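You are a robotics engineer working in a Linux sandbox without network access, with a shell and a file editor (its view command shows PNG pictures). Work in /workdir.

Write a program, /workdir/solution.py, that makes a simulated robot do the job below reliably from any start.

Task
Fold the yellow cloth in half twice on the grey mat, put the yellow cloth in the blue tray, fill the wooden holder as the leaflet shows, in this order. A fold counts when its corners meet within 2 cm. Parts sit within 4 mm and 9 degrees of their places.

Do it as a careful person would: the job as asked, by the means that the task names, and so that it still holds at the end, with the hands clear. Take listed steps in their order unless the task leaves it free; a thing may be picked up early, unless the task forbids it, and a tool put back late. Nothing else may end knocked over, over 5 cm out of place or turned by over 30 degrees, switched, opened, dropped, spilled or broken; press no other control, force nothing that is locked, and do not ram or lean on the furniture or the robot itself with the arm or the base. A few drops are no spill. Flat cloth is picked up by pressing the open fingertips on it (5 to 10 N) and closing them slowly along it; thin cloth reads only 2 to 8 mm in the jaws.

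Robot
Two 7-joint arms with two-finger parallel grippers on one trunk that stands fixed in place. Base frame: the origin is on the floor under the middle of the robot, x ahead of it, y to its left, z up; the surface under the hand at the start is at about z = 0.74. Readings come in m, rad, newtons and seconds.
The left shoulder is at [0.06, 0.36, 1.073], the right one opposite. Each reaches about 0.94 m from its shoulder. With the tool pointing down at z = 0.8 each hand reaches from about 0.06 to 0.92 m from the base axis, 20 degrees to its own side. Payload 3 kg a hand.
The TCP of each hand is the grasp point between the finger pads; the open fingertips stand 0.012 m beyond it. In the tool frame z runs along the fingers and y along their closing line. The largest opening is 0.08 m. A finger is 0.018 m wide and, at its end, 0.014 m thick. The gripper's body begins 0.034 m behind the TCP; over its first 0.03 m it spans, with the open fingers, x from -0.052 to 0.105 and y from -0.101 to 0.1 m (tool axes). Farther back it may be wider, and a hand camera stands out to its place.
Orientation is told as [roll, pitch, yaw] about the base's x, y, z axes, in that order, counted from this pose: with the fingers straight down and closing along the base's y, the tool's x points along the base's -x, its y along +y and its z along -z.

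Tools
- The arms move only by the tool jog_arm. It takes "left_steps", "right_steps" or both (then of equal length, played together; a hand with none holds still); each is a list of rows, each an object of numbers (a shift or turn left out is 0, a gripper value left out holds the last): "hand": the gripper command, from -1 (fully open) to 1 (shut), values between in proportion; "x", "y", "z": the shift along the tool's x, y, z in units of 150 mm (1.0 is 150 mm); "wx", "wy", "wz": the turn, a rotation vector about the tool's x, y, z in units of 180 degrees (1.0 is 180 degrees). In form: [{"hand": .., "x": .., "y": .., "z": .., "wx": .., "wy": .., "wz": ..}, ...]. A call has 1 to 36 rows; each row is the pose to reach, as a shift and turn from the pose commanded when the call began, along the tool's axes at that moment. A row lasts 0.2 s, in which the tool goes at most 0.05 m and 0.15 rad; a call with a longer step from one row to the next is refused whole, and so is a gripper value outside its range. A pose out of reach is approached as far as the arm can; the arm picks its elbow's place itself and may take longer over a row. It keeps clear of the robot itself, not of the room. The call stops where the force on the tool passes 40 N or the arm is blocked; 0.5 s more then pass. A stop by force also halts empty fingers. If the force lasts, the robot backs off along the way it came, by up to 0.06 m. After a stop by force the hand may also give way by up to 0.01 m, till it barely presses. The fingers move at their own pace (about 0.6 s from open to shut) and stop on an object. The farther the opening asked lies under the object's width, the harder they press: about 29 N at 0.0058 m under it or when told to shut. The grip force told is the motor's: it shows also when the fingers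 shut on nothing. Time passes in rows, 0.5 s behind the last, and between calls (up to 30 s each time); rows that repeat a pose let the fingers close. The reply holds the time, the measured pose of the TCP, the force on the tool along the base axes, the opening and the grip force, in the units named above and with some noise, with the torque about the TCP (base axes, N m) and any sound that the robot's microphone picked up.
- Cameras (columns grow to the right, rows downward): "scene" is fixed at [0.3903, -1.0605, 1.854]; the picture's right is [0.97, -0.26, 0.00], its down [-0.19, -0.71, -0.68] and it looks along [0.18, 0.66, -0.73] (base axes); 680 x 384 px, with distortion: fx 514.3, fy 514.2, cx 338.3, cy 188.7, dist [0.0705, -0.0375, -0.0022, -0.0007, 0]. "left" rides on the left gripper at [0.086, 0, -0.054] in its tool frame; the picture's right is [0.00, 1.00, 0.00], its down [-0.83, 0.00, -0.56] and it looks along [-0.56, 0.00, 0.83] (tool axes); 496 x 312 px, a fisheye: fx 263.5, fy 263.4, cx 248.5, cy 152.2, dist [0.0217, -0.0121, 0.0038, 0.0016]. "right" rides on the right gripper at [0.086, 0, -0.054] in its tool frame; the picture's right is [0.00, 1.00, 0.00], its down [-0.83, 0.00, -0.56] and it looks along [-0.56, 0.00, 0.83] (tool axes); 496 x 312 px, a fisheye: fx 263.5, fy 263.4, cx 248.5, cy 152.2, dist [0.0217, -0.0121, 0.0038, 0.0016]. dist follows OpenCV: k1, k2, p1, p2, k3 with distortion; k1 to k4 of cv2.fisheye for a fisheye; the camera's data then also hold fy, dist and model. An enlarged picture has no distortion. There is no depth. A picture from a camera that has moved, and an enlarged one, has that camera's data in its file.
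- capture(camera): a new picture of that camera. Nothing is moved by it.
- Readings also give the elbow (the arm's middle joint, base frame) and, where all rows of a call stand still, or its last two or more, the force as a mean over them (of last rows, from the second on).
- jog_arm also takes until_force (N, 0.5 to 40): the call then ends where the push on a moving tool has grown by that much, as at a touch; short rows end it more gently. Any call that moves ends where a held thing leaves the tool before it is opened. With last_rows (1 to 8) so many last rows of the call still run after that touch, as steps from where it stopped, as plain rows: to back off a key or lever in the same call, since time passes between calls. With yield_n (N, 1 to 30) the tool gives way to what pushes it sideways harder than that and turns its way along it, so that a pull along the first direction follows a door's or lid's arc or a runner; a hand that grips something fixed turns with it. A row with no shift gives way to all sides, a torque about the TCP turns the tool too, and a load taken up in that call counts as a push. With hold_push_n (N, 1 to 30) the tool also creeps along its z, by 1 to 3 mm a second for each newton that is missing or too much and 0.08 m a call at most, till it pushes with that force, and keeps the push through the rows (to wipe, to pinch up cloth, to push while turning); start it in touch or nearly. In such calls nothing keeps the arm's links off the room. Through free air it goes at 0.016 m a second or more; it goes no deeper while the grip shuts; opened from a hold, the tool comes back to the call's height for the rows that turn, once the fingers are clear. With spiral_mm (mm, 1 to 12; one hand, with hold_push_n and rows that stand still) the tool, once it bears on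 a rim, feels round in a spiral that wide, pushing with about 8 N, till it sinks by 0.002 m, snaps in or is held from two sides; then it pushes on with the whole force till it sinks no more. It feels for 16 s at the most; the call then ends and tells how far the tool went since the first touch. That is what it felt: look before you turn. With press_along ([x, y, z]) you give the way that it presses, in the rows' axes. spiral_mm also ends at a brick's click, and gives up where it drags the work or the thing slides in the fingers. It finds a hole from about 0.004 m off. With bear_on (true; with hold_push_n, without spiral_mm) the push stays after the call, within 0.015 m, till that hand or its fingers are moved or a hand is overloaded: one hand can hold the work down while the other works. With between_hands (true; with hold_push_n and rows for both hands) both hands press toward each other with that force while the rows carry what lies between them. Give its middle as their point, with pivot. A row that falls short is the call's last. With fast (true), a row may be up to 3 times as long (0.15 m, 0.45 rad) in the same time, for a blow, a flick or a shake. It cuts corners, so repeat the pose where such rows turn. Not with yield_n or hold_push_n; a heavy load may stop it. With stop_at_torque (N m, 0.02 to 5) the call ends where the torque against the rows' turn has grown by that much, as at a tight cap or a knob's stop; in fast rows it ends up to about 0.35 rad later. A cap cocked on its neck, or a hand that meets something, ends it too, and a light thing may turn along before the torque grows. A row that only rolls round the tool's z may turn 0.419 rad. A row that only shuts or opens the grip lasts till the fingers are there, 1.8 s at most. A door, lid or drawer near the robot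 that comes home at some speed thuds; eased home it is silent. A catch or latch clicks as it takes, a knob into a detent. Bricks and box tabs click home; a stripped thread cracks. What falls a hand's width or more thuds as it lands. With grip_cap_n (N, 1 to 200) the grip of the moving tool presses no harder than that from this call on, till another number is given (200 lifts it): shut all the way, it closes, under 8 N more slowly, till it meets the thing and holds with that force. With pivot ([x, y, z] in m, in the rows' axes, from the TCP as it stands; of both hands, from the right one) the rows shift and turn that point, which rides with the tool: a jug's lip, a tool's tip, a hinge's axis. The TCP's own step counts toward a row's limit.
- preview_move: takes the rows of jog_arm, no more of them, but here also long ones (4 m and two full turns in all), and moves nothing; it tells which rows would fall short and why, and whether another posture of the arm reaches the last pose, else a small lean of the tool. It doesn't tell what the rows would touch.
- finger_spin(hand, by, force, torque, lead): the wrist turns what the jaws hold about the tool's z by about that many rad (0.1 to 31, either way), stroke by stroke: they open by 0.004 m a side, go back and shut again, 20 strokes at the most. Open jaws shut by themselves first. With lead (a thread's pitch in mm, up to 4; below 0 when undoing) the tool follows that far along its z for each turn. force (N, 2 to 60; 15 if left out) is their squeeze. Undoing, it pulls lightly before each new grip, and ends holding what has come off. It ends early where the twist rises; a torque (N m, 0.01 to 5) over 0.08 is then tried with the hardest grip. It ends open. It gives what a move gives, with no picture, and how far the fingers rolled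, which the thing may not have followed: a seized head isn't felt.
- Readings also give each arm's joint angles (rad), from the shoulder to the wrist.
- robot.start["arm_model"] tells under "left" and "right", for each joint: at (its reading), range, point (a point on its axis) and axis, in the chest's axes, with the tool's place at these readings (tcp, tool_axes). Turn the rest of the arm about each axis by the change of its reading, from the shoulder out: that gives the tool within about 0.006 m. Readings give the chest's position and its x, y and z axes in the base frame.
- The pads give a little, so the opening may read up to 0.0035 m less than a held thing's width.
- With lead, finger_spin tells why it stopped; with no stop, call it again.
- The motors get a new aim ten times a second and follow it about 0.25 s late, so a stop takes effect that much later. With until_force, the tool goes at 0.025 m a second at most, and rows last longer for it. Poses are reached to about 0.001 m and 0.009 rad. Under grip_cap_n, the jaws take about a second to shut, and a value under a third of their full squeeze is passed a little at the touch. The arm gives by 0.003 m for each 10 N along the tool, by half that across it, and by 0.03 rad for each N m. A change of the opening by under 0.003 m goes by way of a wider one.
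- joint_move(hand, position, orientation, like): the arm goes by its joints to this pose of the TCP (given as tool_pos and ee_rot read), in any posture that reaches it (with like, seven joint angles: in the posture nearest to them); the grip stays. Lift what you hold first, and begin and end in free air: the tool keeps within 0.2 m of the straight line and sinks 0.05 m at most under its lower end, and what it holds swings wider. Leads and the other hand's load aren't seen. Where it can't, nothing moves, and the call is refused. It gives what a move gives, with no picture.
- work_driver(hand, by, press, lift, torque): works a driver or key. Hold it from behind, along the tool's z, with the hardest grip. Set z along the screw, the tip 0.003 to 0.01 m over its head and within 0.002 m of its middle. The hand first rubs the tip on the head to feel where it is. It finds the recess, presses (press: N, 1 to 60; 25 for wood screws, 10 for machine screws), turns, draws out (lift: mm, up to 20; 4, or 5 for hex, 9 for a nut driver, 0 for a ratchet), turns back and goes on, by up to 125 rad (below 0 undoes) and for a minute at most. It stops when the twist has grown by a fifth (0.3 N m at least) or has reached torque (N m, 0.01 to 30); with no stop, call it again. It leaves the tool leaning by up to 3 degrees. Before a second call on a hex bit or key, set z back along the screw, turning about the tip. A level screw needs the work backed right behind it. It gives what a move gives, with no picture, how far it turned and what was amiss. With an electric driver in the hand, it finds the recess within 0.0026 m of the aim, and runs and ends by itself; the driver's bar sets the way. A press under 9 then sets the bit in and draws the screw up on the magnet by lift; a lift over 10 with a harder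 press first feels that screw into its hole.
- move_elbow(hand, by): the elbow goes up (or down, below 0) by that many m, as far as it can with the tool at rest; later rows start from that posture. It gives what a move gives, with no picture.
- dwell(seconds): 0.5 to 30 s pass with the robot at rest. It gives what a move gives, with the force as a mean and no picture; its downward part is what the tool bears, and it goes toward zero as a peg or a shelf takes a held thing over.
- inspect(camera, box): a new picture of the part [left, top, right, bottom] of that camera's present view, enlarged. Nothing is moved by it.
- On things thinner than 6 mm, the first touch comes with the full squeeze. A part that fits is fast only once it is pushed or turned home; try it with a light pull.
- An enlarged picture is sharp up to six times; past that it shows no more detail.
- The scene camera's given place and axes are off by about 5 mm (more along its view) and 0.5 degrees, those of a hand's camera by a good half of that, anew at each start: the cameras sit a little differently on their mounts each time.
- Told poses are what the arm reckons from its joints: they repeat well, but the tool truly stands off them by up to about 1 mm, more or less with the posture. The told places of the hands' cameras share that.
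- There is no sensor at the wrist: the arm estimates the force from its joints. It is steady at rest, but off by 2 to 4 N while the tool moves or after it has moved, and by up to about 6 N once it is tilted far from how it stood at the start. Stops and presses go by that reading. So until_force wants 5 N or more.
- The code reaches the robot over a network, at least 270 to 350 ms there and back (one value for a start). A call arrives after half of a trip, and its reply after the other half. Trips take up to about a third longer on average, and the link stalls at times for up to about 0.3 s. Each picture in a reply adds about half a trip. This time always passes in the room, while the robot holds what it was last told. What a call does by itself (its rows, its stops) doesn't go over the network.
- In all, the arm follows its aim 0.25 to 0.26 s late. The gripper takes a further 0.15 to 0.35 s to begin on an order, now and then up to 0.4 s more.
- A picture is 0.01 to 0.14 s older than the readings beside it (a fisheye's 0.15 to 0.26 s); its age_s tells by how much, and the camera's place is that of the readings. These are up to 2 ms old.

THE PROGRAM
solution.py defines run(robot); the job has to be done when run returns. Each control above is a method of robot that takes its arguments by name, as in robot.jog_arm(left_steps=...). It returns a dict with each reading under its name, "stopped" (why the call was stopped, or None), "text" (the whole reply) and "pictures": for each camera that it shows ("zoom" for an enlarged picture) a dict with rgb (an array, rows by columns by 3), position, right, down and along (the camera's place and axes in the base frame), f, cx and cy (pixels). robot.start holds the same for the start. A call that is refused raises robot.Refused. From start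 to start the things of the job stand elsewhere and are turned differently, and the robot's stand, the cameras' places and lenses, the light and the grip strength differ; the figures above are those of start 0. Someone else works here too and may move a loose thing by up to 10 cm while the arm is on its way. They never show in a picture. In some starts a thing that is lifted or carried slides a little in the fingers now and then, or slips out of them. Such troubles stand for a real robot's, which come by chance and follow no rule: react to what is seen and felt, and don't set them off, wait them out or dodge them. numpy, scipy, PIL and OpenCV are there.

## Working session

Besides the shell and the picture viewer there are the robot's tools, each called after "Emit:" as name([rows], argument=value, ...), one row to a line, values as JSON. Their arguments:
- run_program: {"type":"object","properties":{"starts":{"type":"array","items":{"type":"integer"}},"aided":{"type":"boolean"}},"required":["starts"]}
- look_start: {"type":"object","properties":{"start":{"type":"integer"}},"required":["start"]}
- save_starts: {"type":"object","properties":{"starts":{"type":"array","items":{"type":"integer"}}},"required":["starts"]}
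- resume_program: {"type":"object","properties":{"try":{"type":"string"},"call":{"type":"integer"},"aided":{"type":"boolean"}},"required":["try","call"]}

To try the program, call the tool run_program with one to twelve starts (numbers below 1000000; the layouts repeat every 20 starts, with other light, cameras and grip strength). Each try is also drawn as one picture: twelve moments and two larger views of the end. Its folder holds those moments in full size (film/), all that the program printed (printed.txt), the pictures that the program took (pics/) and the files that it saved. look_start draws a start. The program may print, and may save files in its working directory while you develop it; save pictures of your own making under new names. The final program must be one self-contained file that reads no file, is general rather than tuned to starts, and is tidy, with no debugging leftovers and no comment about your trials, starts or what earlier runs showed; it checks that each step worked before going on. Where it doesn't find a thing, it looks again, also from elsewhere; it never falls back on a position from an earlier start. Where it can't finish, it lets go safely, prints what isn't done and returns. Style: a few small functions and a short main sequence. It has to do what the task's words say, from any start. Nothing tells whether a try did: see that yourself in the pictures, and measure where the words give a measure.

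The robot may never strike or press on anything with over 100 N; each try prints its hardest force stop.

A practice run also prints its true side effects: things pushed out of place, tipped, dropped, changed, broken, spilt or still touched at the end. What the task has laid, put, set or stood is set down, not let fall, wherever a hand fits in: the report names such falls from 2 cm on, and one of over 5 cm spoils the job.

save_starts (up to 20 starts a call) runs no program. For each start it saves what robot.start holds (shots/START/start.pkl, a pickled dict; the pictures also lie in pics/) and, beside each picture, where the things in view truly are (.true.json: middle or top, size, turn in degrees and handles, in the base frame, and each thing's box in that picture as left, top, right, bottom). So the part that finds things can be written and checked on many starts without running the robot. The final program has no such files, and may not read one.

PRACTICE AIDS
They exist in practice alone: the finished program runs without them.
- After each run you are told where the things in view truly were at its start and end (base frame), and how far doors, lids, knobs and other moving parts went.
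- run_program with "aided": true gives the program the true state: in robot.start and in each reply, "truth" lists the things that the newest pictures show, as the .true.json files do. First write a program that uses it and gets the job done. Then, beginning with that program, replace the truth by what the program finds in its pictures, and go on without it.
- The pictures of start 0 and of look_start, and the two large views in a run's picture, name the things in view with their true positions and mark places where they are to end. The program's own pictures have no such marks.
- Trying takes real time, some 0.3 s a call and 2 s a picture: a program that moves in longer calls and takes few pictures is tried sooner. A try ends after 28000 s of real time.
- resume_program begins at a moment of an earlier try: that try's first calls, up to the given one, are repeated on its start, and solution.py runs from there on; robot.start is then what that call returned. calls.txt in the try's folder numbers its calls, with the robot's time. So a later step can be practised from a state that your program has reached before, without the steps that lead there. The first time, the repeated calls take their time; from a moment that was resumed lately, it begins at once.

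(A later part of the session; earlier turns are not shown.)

Emit:
run_program(starts=[2400,2421,2402,2403,2430,2404,2406,2407,2409,2412,2417,2418], aided=true)

```text
start 2400: the program ran to its end; ended at 421 s after 202 calls; force stops 0; side effects: none; picture: runs/052_start2400/film.png
truly, at the start (base frame, m): yellow cloth middle [0.63, 0.097, 0.755], its own corners [[0.652, 0.12, 0.741], [0.682, 0.06, 0.741], [0.52, 0.056, 0.741], [0.588, 0.225, 0.743]], 27% lying open; grey mat top [0.78, 0.045, 0.74], turned -90.0 degrees; cloth tray top [0.591, 0.392, 0.744], turned -106.0 degrees; finger cot jar middle [0.632, -0.468, 0.769], turned -78.0 degrees; cleaner bottle middle [0.516, -0.148, 0.79], turned -97.0 degrees; oil bottle middle [0.49, -0.287, 0.787], turned -133.0 degrees; dusting brush middle [0.547, -0.328, 0.787], turned -91.0 degrees; deburring stone middle [0.575, -0.149, 0.777], turned -40.0 degrees; wooden holder middle [0.705, -0.285, 0.754], turned -90.0 degrees; blue tray middle [0.591, 0.392, 0.754], turned -106.0 degrees
truly, at the end (base frame, m): yellow cloth middle [0.59, 0.397, 0.748], its own corners [[0.508, 0.341, 0.751], [0.511, 0.342, 0.745], [0.504, 0.351, 0.747], [0.508, 0.343, 0.75]], 26% lying open; grey mat top [0.78, 0.045, 0.74], turned -90.0 degrees; cloth tray top [0.591, 0.392, 0.744], turned -106.0 degrees; finger cot jar middle [0.632, -0.468, 0.769], turned -78.0 degrees; cleaner bottle middle [0.568, -0.237, 0.79], turned -96.0 degrees; oil bottle middle [0.49, -0.287, 0.787], turned -133.0 degrees; dusting brush middle [0.547, -0.328, 0.787], turned -91.0 degrees; deburring stone middle [0.547, -0.416, 0.777], turned -120.0 degrees; blue tray middle [0.591, 0.392, 0.754], turned -106.0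 degrees; wooden holder middle [0.705, -0.285, 0.754], turned -90.0 degrees

start 2421: the program ran to its end; ended at 500 s after 248 calls; force stops 0; side effects: none; picture: runs/052_start2421/film.png
truly, at the start (base frame, m): yellow cloth middle [0.671, 0.027, 0.755], its own corners [[0.684, 0.049, 0.741], [0.73, -0.003, 0.741], [0.573, -0.042, 0.741], [0.593, 0.153, 0.741]], 33% lying open; grey mat top [0.83, 0.045, 0.74], turned -90.0 degrees; cloth tray top [0.809, 0.371, 0.744], turned -60.0 degrees; finger cot jar middle [0.766, -0.073, 0.769], turned 50.0 degrees; cleaner bottle middle [0.549, -0.289, 0.79], turned 106.0 degrees; oil bottle middle [0.519, -0.123, 0.787], turned -96.0 degrees; dusting brush middle [0.633, -0.369, 0.787], turned -100.0 degrees; deburring stone middle [0.546, -0.211, 0.777], turned -104.0 degrees; wooden holder middle [0.755, -0.285, 0.754], turned -90.0 degrees; blue tray middle [0.809, 0.371, 0.754], turned -60.0 degrees
truly, at the end (base frame, m): yellow cloth middle [0.812, 0.375, 0.748], its own corners [[0.791, 0.278, 0.754], [0.788, 0.281, 0.745], [0.785, 0.279, 0.751], [0.786, 0.277, 0.754]], 27% lying open; grey mat top [0.83, 0.045, 0.74], turned -90.0 degrees; cloth tray top [0.809, 0.371, 0.744], turned -60.0 degrees; finger cot jar middle [0.686, -0.466, 0.769], turned 50.0 degrees; cleaner bottle middle [0.549, -0.289, 0.79], turned 106.0 degrees; oil bottle middle [0.63, -0.267, 0.787], turned -96.0 degrees; dusting brush middle [0.633, -0.369, 0.787], turned -100.0 degrees; deburring stone middle [0.59, -0.446, 0.777], turned -90.0 degrees; blue tray middle [0.809, 0.371, 0.754], turned -60.0 degrees; wooden holder middle [0.755, -0.285, 0.754], turned -90.0 degrees; leaflet middle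 [0.969, -0.244, 0.873], turned -76.0 degrees
Not done

start 2402: the program ran to its end; ended at 487 s after 242 calls; force stops 0; side effects: none; picture: runs/052_start2402/film.png
truly, at the start (base frame, m): yellow cloth middle [0.775, 0.117, 0.758], its own corners [[0.789, 0.141, 0.745], [0.832, 0.084, 0.741], [0.676, 0.083, 0.741], [0.699, 0.249, 0.742]], 34% lying open; grey mat top [0.93, 0.095, 0.74], turned -90.0 degrees; cloth tray top [0.784, 0.411, 0.744], turned -67.0 degrees; finger cot jar middle [0.678, -0.414, 0.769], turned 155.0 degrees; cleaner bottle middle [0.667, -0.159, 0.79], turned 149.0 degrees; oil bottle middle [0.81, -0.374, 0.787], turned -108.0 degrees; dusting brush middle [0.653, -0.237, 0.787], turned -105.0 degrees; deburring stone middle [0.745, -0.16, 0.777], turned -38.0 degrees; blue tray middle [0.784, 0.411, 0.754], turned -67.0 degrees; wooden holder middle [0.855, -0.235, 0.754], turned -90.0 degrees
truly, at the end (base frame, m): yellow cloth middle [0.785, 0.414, 0.748], its own corners [[0.753, 0.323, 0.752], [0.747, 0.323, 0.745], [0.749, 0.321, 0.746], [0.738, 0.329, 0.751]], 27% lying open; grey mat top [0.93, 0.095, 0.74], turned -90.0 degrees; cloth tray top [0.784, 0.411, 0.744], turned -67.0 degrees; finger cot jar middle [0.678, -0.414, 0.769], turned 155.0 degrees; cleaner bottle middle [0.721, -0.299, 0.79], turned 149.0 degrees; oil bottle middle [0.81, -0.374, 0.787], turned -108.0 degrees; dusting brush middle [0.653, -0.237, 0.787], turned -105.0 degrees; deburring stone middle [0.768, -0.459, 0.777], turned -61.0 degrees; blue tray middle [0.784, 0.411, 0.754], turned -67.0 degrees; wooden holder middle [0.855, -0.235, 0.754], turned -90.0 degrees

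start 2403: the program ran to its end; ended at 471 s after 231 calls; force stops 0; side effects: none; picture: runs/052_start2403/film.png
truly, at the start (base frame, m): yellow cloth middle [0.722, 0.027, 0.757], its own corners [[0.718, 0.045, 0.741], [0.781, 0.016, 0.741], [0.678, -0.082, 0.741], [0.595, 0.093, 0.742]], 31% lying open; grey mat top [0.88, 0.045, 0.74], turned -90.0 degrees; cloth tray top [0.845, 0.363, 0.744], turned -110.0 degrees; finger cot jar middle [0.654, -0.267, 0.769], turned 81.0 degrees; cleaner bottle middle [0.592, -0.069, 0.79], turned -98.0 degrees; oil bottle middle [0.709, -0.173, 0.787], turned 44.0 degrees; dusting brush middle [0.686, -0.36, 0.787], turned -86.0 degrees; deburring stone middle [0.594, -0.198, 0.777], turned -65.0 degrees; blue tray middle [0.845, 0.363, 0.754], turned -110.0 degrees; wooden holder middle [0.805, -0.285, 0.754], turned -90.0 degrees
truly, at the end (base frame, m): yellow cloth middle [0.848, 0.369, 0.749], its own corners [[0.761, 0.321, 0.753], [0.766, 0.323, 0.745], [0.755, 0.334, 0.746], [0.76, 0.321, 0.752]], 27% lying open; grey mat top [0.88, 0.045, 0.74], turned -90.0 degrees; cloth tray top [0.845, 0.363, 0.744], turned -110.0 degrees; finger cot jar middle [0.61, -0.3, 0.769], turned 91.0 degrees; cleaner bottle middle [0.633, -0.437, 0.79], turned -98.0 degrees; oil bottle middle [0.725, -0.458, 0.787], turned 44.0 degrees; dusting brush middle [0.686, -0.36, 0.787], turned -86.0 degrees; deburring stone middle [0.595, -0.229, 0.777], turned -78.0 degrees; blue tray middle [0.845, 0.363, 0.754], turned -110.0 degrees; wooden holder middle [0.805, -0.285, 0.754], turned -90.0 degrees
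Trying again: the deburring stone slipped

start 2430: the program ran to its end; ended at 408 s after 198 calls; force stops 1, the hardest at 40 N; side effects: none; picture: runs/052_start2430/film.png
truly, at the start (base frame, m): yellow cloth middle [0.545, 0.014, 0.757], its own corners [[0.543, 0.034, 0.741], [0.598, 0.002, 0.741], [0.456, -0.066, 0.741], [0.435, 0.106, 0.741]], 31% lying open; grey mat top [0.73, 0.045, 0.74], turned -90.0 degrees; cloth tray top [0.653, 0.371, 0.744], turned -89.0 degrees; finger cot jar middle [0.489, -0.409, 0.769], turned -170.0 degrees; cleaner bottle middle [0.465, -0.264, 0.79], turned -43.0 degrees; oil bottle middle [0.421, -0.466, 0.787], turned 9.0 degrees; dusting brush middle [0.538, -0.342, 0.787], turned -114.0 degrees; deburring stone middle [0.567, -0.164, 0.777], turned -81.0 degrees; wooden holder middle [0.655, -0.285, 0.754], turned -90.0 degrees; blue tray middle [0.653, 0.371, 0.754], turned -89.0 degrees; leaflet middle [0.913, -0.302, 0.873], turned -98.0 degrees
truly, at the end (base frame, m): yellow cloth middle [0.655, 0.375, 0.748], its own corners [[0.589, 0.303, 0.753], [0.585, 0.308, 0.745], [0.583, 0.308, 0.75], [0.583, 0.306, 0.752]], 27% lying open; grey mat top [0.73, 0.045, 0.74], turned -90.0 degrees; cloth tray top [0.653, 0.371, 0.744], turned -89.0 degrees; finger cot jar middle [0.489, -0.409, 0.769], turned -170.0 degrees; cleaner bottle middle [0.465, -0.264, 0.79], turned -43.0 degrees; oil bottle middle [0.421, -0.466, 0.787], turned 9.0 degrees; dusting brush middle [0.538, -0.342, 0.787], turned -114.0 degrees; deburring stone middle [0.579, -0.454, 0.777], turned -90.0 degrees; blue tray middle [0.653, 0.371, 0.754], turned -89.0 degrees; wooden holder middle [0.655, -0.285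, 0.754], turned -90.0 degrees; leaflet middle [0.913, -0.302, 0.873], turned -98.0 degrees

start 2404: the program ran to its end; ended at 476 s after 235 calls; force stops 0; side effects: none; picture: runs/052_start2404/film.png
truly, at the start (base frame, m): yellow cloth middle [0.791, 0.09, 0.76], its own corners [[0.798, 0.121, 0.743], [0.859, 0.069, 0.741], [0.714, 0.002, 0.741], [0.701, 0.204, 0.741]], 32% lying open; grey mat top [0.93, 0.095, 0.74], turned -90.0 degrees; cloth tray top [0.787, 0.4, 0.744], turned -93.0 degrees; finger cot jar middle [0.867, -0.398, 0.769], turned -125.0 degrees; cleaner bottle middle [0.632, -0.199, 0.79], turned -25.0 degrees; oil bottle middle [0.695, -0.168, 0.787], turned 44.0 degrees; dusting brush middle [0.742, -0.327, 0.787], turned -81.0 degrees; deburring stone middle [0.787, -0.079, 0.777], turned -64.0 degrees
truly, at the end (base frame, m): yellow cloth middle [0.785, 0.406, 0.749], its own corners [[0.719, 0.331, 0.752], [0.721, 0.335, 0.745], [0.713, 0.341, 0.748], [0.718, 0.332, 0.748]], 26% lying open; grey mat top [0.93, 0.095, 0.74], turned -90.0 degrees; cloth tray top [0.787, 0.4, 0.744], turned -93.0 degrees; finger cot jar middle [0.867, -0.398, 0.769], turned -125.0 degrees; cleaner bottle middle [0.649, -0.278, 0.79], turned -25.0 degrees; oil bottle middle [0.683, -0.398, 0.787], turned 44.0 degrees; dusting brush middle [0.742, -0.327, 0.787], turned -81.0 degrees; deburring stone middle [0.725, -0.248, 0.777], turned 91.0 degrees; blue tray middle [0.787, 0.4, 0.754], turned -93.0 degrees; wooden holder middle [0.855, -0.235, 0.754], turned -90.0 degrees

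start 2406: the program crashed; ended at 230 s after 111 calls; force stops 0; side effects: none; picture: runs/052_start2406/film.png
truly, at the start (base frame, m): yellow cloth middle [0.64, 0.078, 0.758], its own corners [[0.64, 0.116, 0.741], [0.697, 0.065, 0.741], [0.604, -0.036, 0.741], [0.52, 0.16, 0.741]], 31% lying open; grey mat top [0.78, 0.045, 0.74], turned -90.0 degrees; cloth tray top [0.605, 0.34, 0.744], turned -59.0 degrees; finger cot jar middle [0.555, -0.152, 0.769], turned 34.0 degrees; cleaner bottle middle [0.673, -0.115, 0.79], turned -2.0 degrees; oil bottle middle [0.476, -0.438, 0.787], turned 72.0 degrees; dusting brush middle [0.514, -0.22, 0.787], turned -96.0 degrees; deburring stone middle [0.593, -0.254, 0.777], turned -91.0 degrees; wooden holder middle [0.705, -0.285, 0.754], turned -90.0 degrees; blue tray middle [0.605, 0.34, 0.754], turned -59.0 degrees
truly, at the end (base frame, m): yellow cloth middle [0.64, 0.078, 0.758], its own corners [[0.64, 0.116, 0.741], [0.697, 0.065, 0.741], [0.604, -0.036, 0.741], [0.52, 0.16, 0.741]], 31% lying open; grey mat top [0.78, 0.045, 0.74], turned -90.0 degrees; cloth tray top [0.605, 0.34, 0.744], turned -59.0 degrees; finger cot jar middle [0.579, -0.456, 0.769], turned 33.0 degrees; cleaner bottle middle [0.569, -0.347, 0.79], turned -3.0 degrees; oil bottle middle [0.476, -0.438, 0.787], turned 72.0 degrees; dusting brush middle [0.514, -0.22, 0.787], turned -96.0 degrees; deburring stone middle [0.593, -0.254, 0.777], turned -91.0 degrees; wooden holder middle [0.705, -0.285, 0.754], turned -90.0 degrees; blue tray middle [0.605, 0.34, 0.754], turned -59.0 degrees
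Traceback (most recent call last):
  File "solution.py", line 1561, in run
    survey(cell); persist(cell, 14, "lane", clear_lane); feel_edge(cell)
                  ~~~~~~~^^^^^^^^^^^^^^^^^^^^^^^^^^^^^^
  File "solution.py", line 1500, in persist
    raise Trouble(failure)
<run_path>.Trouble: lane

start 2407: the program ran to its end; ended at 468 s after 235 calls; force stops 0; side effects: none; picture: runs/052_start2407/film.png
truly, at the start (base frame, m): yellow cloth middle [0.714, 0.106, 0.758], its own corners [[0.72, 0.129, 0.743], [0.766, 0.077, 0.741], [0.625, 0.044, 0.741], [0.611, 0.206, 0.742]], 29% lying open; grey mat top [0.88, 0.045, 0.74], turned -90.0 degrees; cloth tray top [0.828, 0.415, 0.744], turned -122.0 degrees; finger cot jar middle [0.589, -0.444, 0.769], turned 74.0 degrees; cleaner bottle middle [0.813, -0.14, 0.79], turned 68.0 degrees; oil bottle middle [0.731, -0.443, 0.787], turned 56.0 degrees; dusting brush middle [0.674, -0.264, 0.787], turned -123.0 degrees; deburring stone middle [0.719, -0.153, 0.777], turned -35.0 degrees; wooden holder middle [0.805, -0.285, 0.754], turned -90.0 degrees
truly, at the end (base frame, m): yellow cloth middle [0.832, 0.418, 0.75], its own corners [[0.856, 0.322, 0.753], [0.86, 0.327, 0.745], [0.85, 0.323, 0.745], [0.854, 0.321, 0.75]], 26% lying open; grey mat top [0.88, 0.045, 0.74], turned -90.0 degrees; cloth tray top [0.828, 0.415, 0.744], turned -122.0 degrees; finger cot jar middle [0.589, -0.444, 0.769], turned 74.0 degrees; cleaner bottle middle [0.589, -0.227, 0.79], turned 68.0 degrees; oil bottle middle [0.731, -0.443, 0.787], turned 56.0 degrees; dusting brush middle [0.674, -0.264, 0.787], turned -123.0 degrees; deburring stone middle [0.65, -0.346, 0.777], turned 90.0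 degrees; blue tray middle [0.828, 0.415, 0.754], turned -122.0 degrees; wooden holder middle [0.805, -0.285, 0.754], turned -90.0 degrees

start 2409: the program ran to its end; ended at 466 s after 238 calls; force stops 0; side effects: none; picture: runs/052_start2409/film.png
truly, at the start (base frame, m): yellow cloth middle [0.693, -0.011, 0.757], its own corners [[0.691, 0.01, 0.741], [0.748, -0.035, 0.741], [0.619, -0.102, 0.741], [0.586, 0.083, 0.741]], 30% lying open; grey mat top [0.88, -0.005, 0.74], turned -90.0 degrees; cloth tray top [0.846, 0.258, 0.744], turned -127.0 degrees; finger cot jar middle [0.668, -0.165, 0.769], turned 146.0 degrees; cleaner bottle middle [0.66, -0.432, 0.79], turned 107.0 degrees; oil bottle middle [0.577, -0.155, 0.787], turned -97.0 degrees; dusting brush middle [0.647, -0.345, 0.787], turned -59.0 degrees; deburring stone middle [0.67, -0.302, 0.777], turned -38.0 degrees; wooden holder middle [0.805, -0.335, 0.754], turned -90.0 degrees; blue tray middle [0.846, 0.258, 0.754], turned -127.0 degrees
truly, at the end (base frame, m): yellow cloth middle [0.858, 0.258, 0.749], its own corners [[0.87, 0.16, 0.752], [0.873, 0.162, 0.745], [0.863, 0.156, 0.748], [0.869, 0.159, 0.751]], 27% lying open; grey mat top [0.88, -0.005, 0.74], turned -90.0 degrees; cloth tray top [0.846, 0.258, 0.744], turned -127.0 degrees; finger cot jar middle [0.725, -0.516, 0.769], turned 146.0 degrees; cleaner bottle middle [0.66, -0.432, 0.79], turned 107.0 degrees; oil bottle middle [0.623, -0.526, 0.787], turned -97.0 degrees; dusting brush middle [0.647, -0.345, 0.787], turned -59.0 degrees; deburring stone middle [0.595, -0.383, 0.777], turned 78.0 degrees; blue tray middle [0.846, 0.258, 0.754], turned -127.0 degrees; wooden holder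 middle [0.805, -0.335, 0.754], turned -90.0 degrees
Trying again: the deburring stone slipped

start 2412: the program ran to its end; ended at 475 s after 228 calls; force stops 0; side effects: none; picture: runs/052_start2412/film.png
truly, at the start (base frame, m): yellow cloth middle [0.711, 0.052, 0.759], its own corners [[0.722, 0.07, 0.743], [0.762, 0.009, 0.741], [0.62, -0.003, 0.741], [0.635, 0.169, 0.742]], 27% lying open; grey mat top [0.83, -0.005, 0.74], turned -90.0 degrees; cloth tray top [0.773, 0.286, 0.744], turned -117.0 degrees; finger cot jar middle [0.751, -0.512, 0.769], turned -23.0 degrees; cleaner bottle middle [0.692, -0.118, 0.79], turned -15.0 degrees; oil bottle middle [0.53, -0.117, 0.787], turned -54.0 degrees; dusting brush middle [0.63, -0.419, 0.787], turned -73.0 degrees; deburring stone middle [0.709, -0.173, 0.777], turned -43.0 degrees; blue tray middle [0.773, 0.286, 0.754], turned -117.0 degrees; wooden holder middle [0.755, -0.335, 0.754], turned -90.0 degrees
truly, at the end (base frame, m): yellow cloth middle [0.656, 0.011, 0.743], its own corners [[0.506, -0.058, 0.742], [0.77, -0.053, 0.755], [0.815, -0.037, 0.747], [0.552, -0.061, 0.752]], 50% lying open; grey mat top [0.83, -0.005, 0.74], turned -90.0 degrees; cloth tray top [0.773, 0.286, 0.744], turned -117.0 degrees; finger cot jar middle [0.751, -0.512, 0.769], turned -23.0 degrees; cleaner bottle middle [0.616, -0.314, 0.79], turned -15.0 degrees; oil bottle middle [0.585, -0.492, 0.787], turned -54.0 degrees; dusting brush middle [0.63, -0.419, 0.787], turned -73.0 degrees; deburring stone middle [0.545, -0.373, 0.777], turned -90.0 degrees; blue tray middle [0.773, 0.286, 0.754], turned -117.0 degrees; wooden holder middle [0.755, -0.335, 0.754], turned -90.0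 degrees; leaflet middle [0.995, -0.211, 0.873], turned -72.0 degrees
Trying again: the cloth's hem does not lie straight
Trying again: the cloth's hem does not lie straight
Trying again: the cloth's hem does not lie straight
Not done

start 2417: the program ran to its end; ended at 451 s after 231 calls; force stops 0; side effects: none; picture: runs/052_start2417/film.png
truly, at the start (base frame, m): yellow cloth middle [0.644, 0.007, 0.756], its own corners [[0.649, 0.034, 0.741], [0.706, -0.012, 0.741], [0.589, -0.091, 0.741], [0.523, 0.083, 0.743]], 30% lying open; grey mat top [0.78, -0.005, 0.74], turned -90.0 degrees; cloth tray top [0.73, 0.316, 0.744], turned -117.0 degrees; finger cot jar middle [0.52, -0.325, 0.769], turned 79.0 degrees; cleaner bottle middle [0.563, -0.173, 0.79], turned -77.0 degrees; oil bottle middle [0.549, -0.232, 0.787], turned -41.0 degrees; dusting brush middle [0.616, -0.432, 0.787], turned -69.0 degrees; deburring stone middle [0.483, -0.187, 0.777], turned -75.0 degrees; wooden holder middle [0.705, -0.335, 0.754], turned -90.0 degrees; blue tray middle [0.73, 0.316, 0.754], turned -117.0 degrees
truly, at the end (base frame, m): yellow cloth middle [0.73, 0.322, 0.748], its own corners [[0.639, 0.291, 0.755], [0.65, 0.293, 0.745], [0.635, 0.286, 0.75], [0.638, 0.298, 0.754]], 27% lying open; grey mat top [0.78, -0.005, 0.74], turned -90.0 degrees; cloth tray top [0.73, 0.316, 0.744], turned -117.0 degrees; finger cot jar middle [0.52, -0.325, 0.769], turned 79.0 degrees; cleaner bottle middle [0.537, -0.474, 0.79], turned -77.0 degrees; oil bottle middle [0.587, -0.275, 0.787], turned -40.0 degrees; dusting brush middle [0.616, -0.432, 0.787], turned -69.0 degrees; deburring stone middle [0.638, -0.515, 0.777], turned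 60.0 degrees; blue tray middle [0.73, 0.316, 0.754], turned -117.0 degrees; wooden holder middle [0.705, -0.335, 0.754], turned -90.0 degrees; leaflet middle [0.924, -0.24, 0.873], turned -75.0 degrees

start 2418: the program ran to its end; ended at 480 s after 254 calls; force stops 0; side effects: none; picture: runs/052_start2418/film.png
truly, at the start (base frame, m): yellow cloth middle [0.757, 0.172, 0.754], its own corners [[0.777, 0.193, 0.741], [0.814, 0.129, 0.741], [0.657, 0.121, 0.741], [0.689, 0.303, 0.742]], 30% lying open; grey mat top [0.88, 0.145, 0.74], turned -90.0 degrees; cloth tray top [0.76, 0.504, 0.744], turned -71.0 degrees; finger cot jar middle [0.597, -0.279, 0.769], turned 160.0 degrees; cleaner bottle middle [0.575, -0.078, 0.79], turned -180.0 degrees; oil bottle middle [0.641, -0.151, 0.787], turned 21.0 degrees; dusting brush middle [0.718, -0.121, 0.787], turned -102.0 degrees; deburring stone middle [0.627, -0.069, 0.777], turned -82.0 degrees; wooden holder middle [0.805, -0.185, 0.754], turned -90.0 degrees; blue tray middle [0.76, 0.504, 0.754], turned -71.0 degrees
truly, at the end (base frame, m): yellow cloth middle [0.76, 0.513, 0.749], its own corners [[0.722, 0.421, 0.753], [0.727, 0.423, 0.745], [0.715, 0.425, 0.747], [0.722, 0.42, 0.749]], 27% lying open; grey mat top [0.88, 0.145, 0.74], turned -90.0 degrees; cloth tray top [0.76, 0.504, 0.744], turned -71.0 degrees; finger cot jar middle [0.597, -0.279, 0.769], turned 160.0 degrees; cleaner bottle middle [0.684, -0.333, 0.79], turned 180.0 degrees; oil bottle middle [0.603, -0.185, 0.787], turned 21.0 degrees; dusting brush middle [0.773, -0.352, 0.787], turned -42.0 degrees; deburring stone middle [0.675, -0.225, 0.777], turned 60.0 degrees; blue tray middle [0.76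, 0.504, 0.754], turned -71.0 degrees; wooden holder middle [0.805, -0.185, 0.754], turned -90.0 degrees
```

```bash
cd /workdir && ls runs | tail -15 && wc -l src/*.py && cat lg.sh && W=150 ./lg.sh 052 2406 | tail -80
```

```text
051_start2416
051_start2421
051_start2430
052_start2400
052_start2402
052_start2403
052_start2404
052_start2406
052_start2407
052_start2409
052_start2412
052_start2417
052_start2418
052_start2421
052_start2430
   176 src/a_base.py
   141 src/b_view.py
   246 src/c_cell.py
   356 src/d_parts.py
    38 src/dbg.py
    32 src/e1.py
    18 src/e2.py
    58 src/e3.py
    11 src/e4.py
    68 src/e5.py
    22 src/e6.py
    13 src/e7.py
    27 src/e8.py
   548 src/e_cloth.py
    48 src/f_main.py
   119 src/xlib.py
  1921 total
#!/bin/bash
# lg.sh run starts... : cloth part of the log
r=$1; shift
for s in "$@"; do echo "== $s"; grep -v "seen\|label\|plan \|gripped\|in hand\|set down\|edges\|over rim\|lowered\|SEATED" runs/${r}_start$s/log.txt | sed 's/np.int64//g;s/np.float64//g' | sed -E 's/([0-9]\.[0-9]{4})[0-9]+/\1/g' | cut -c1-${W:-170}; done
== 2406
[1 v-1] VAR {'flip': 0, 'steps': 9}
```

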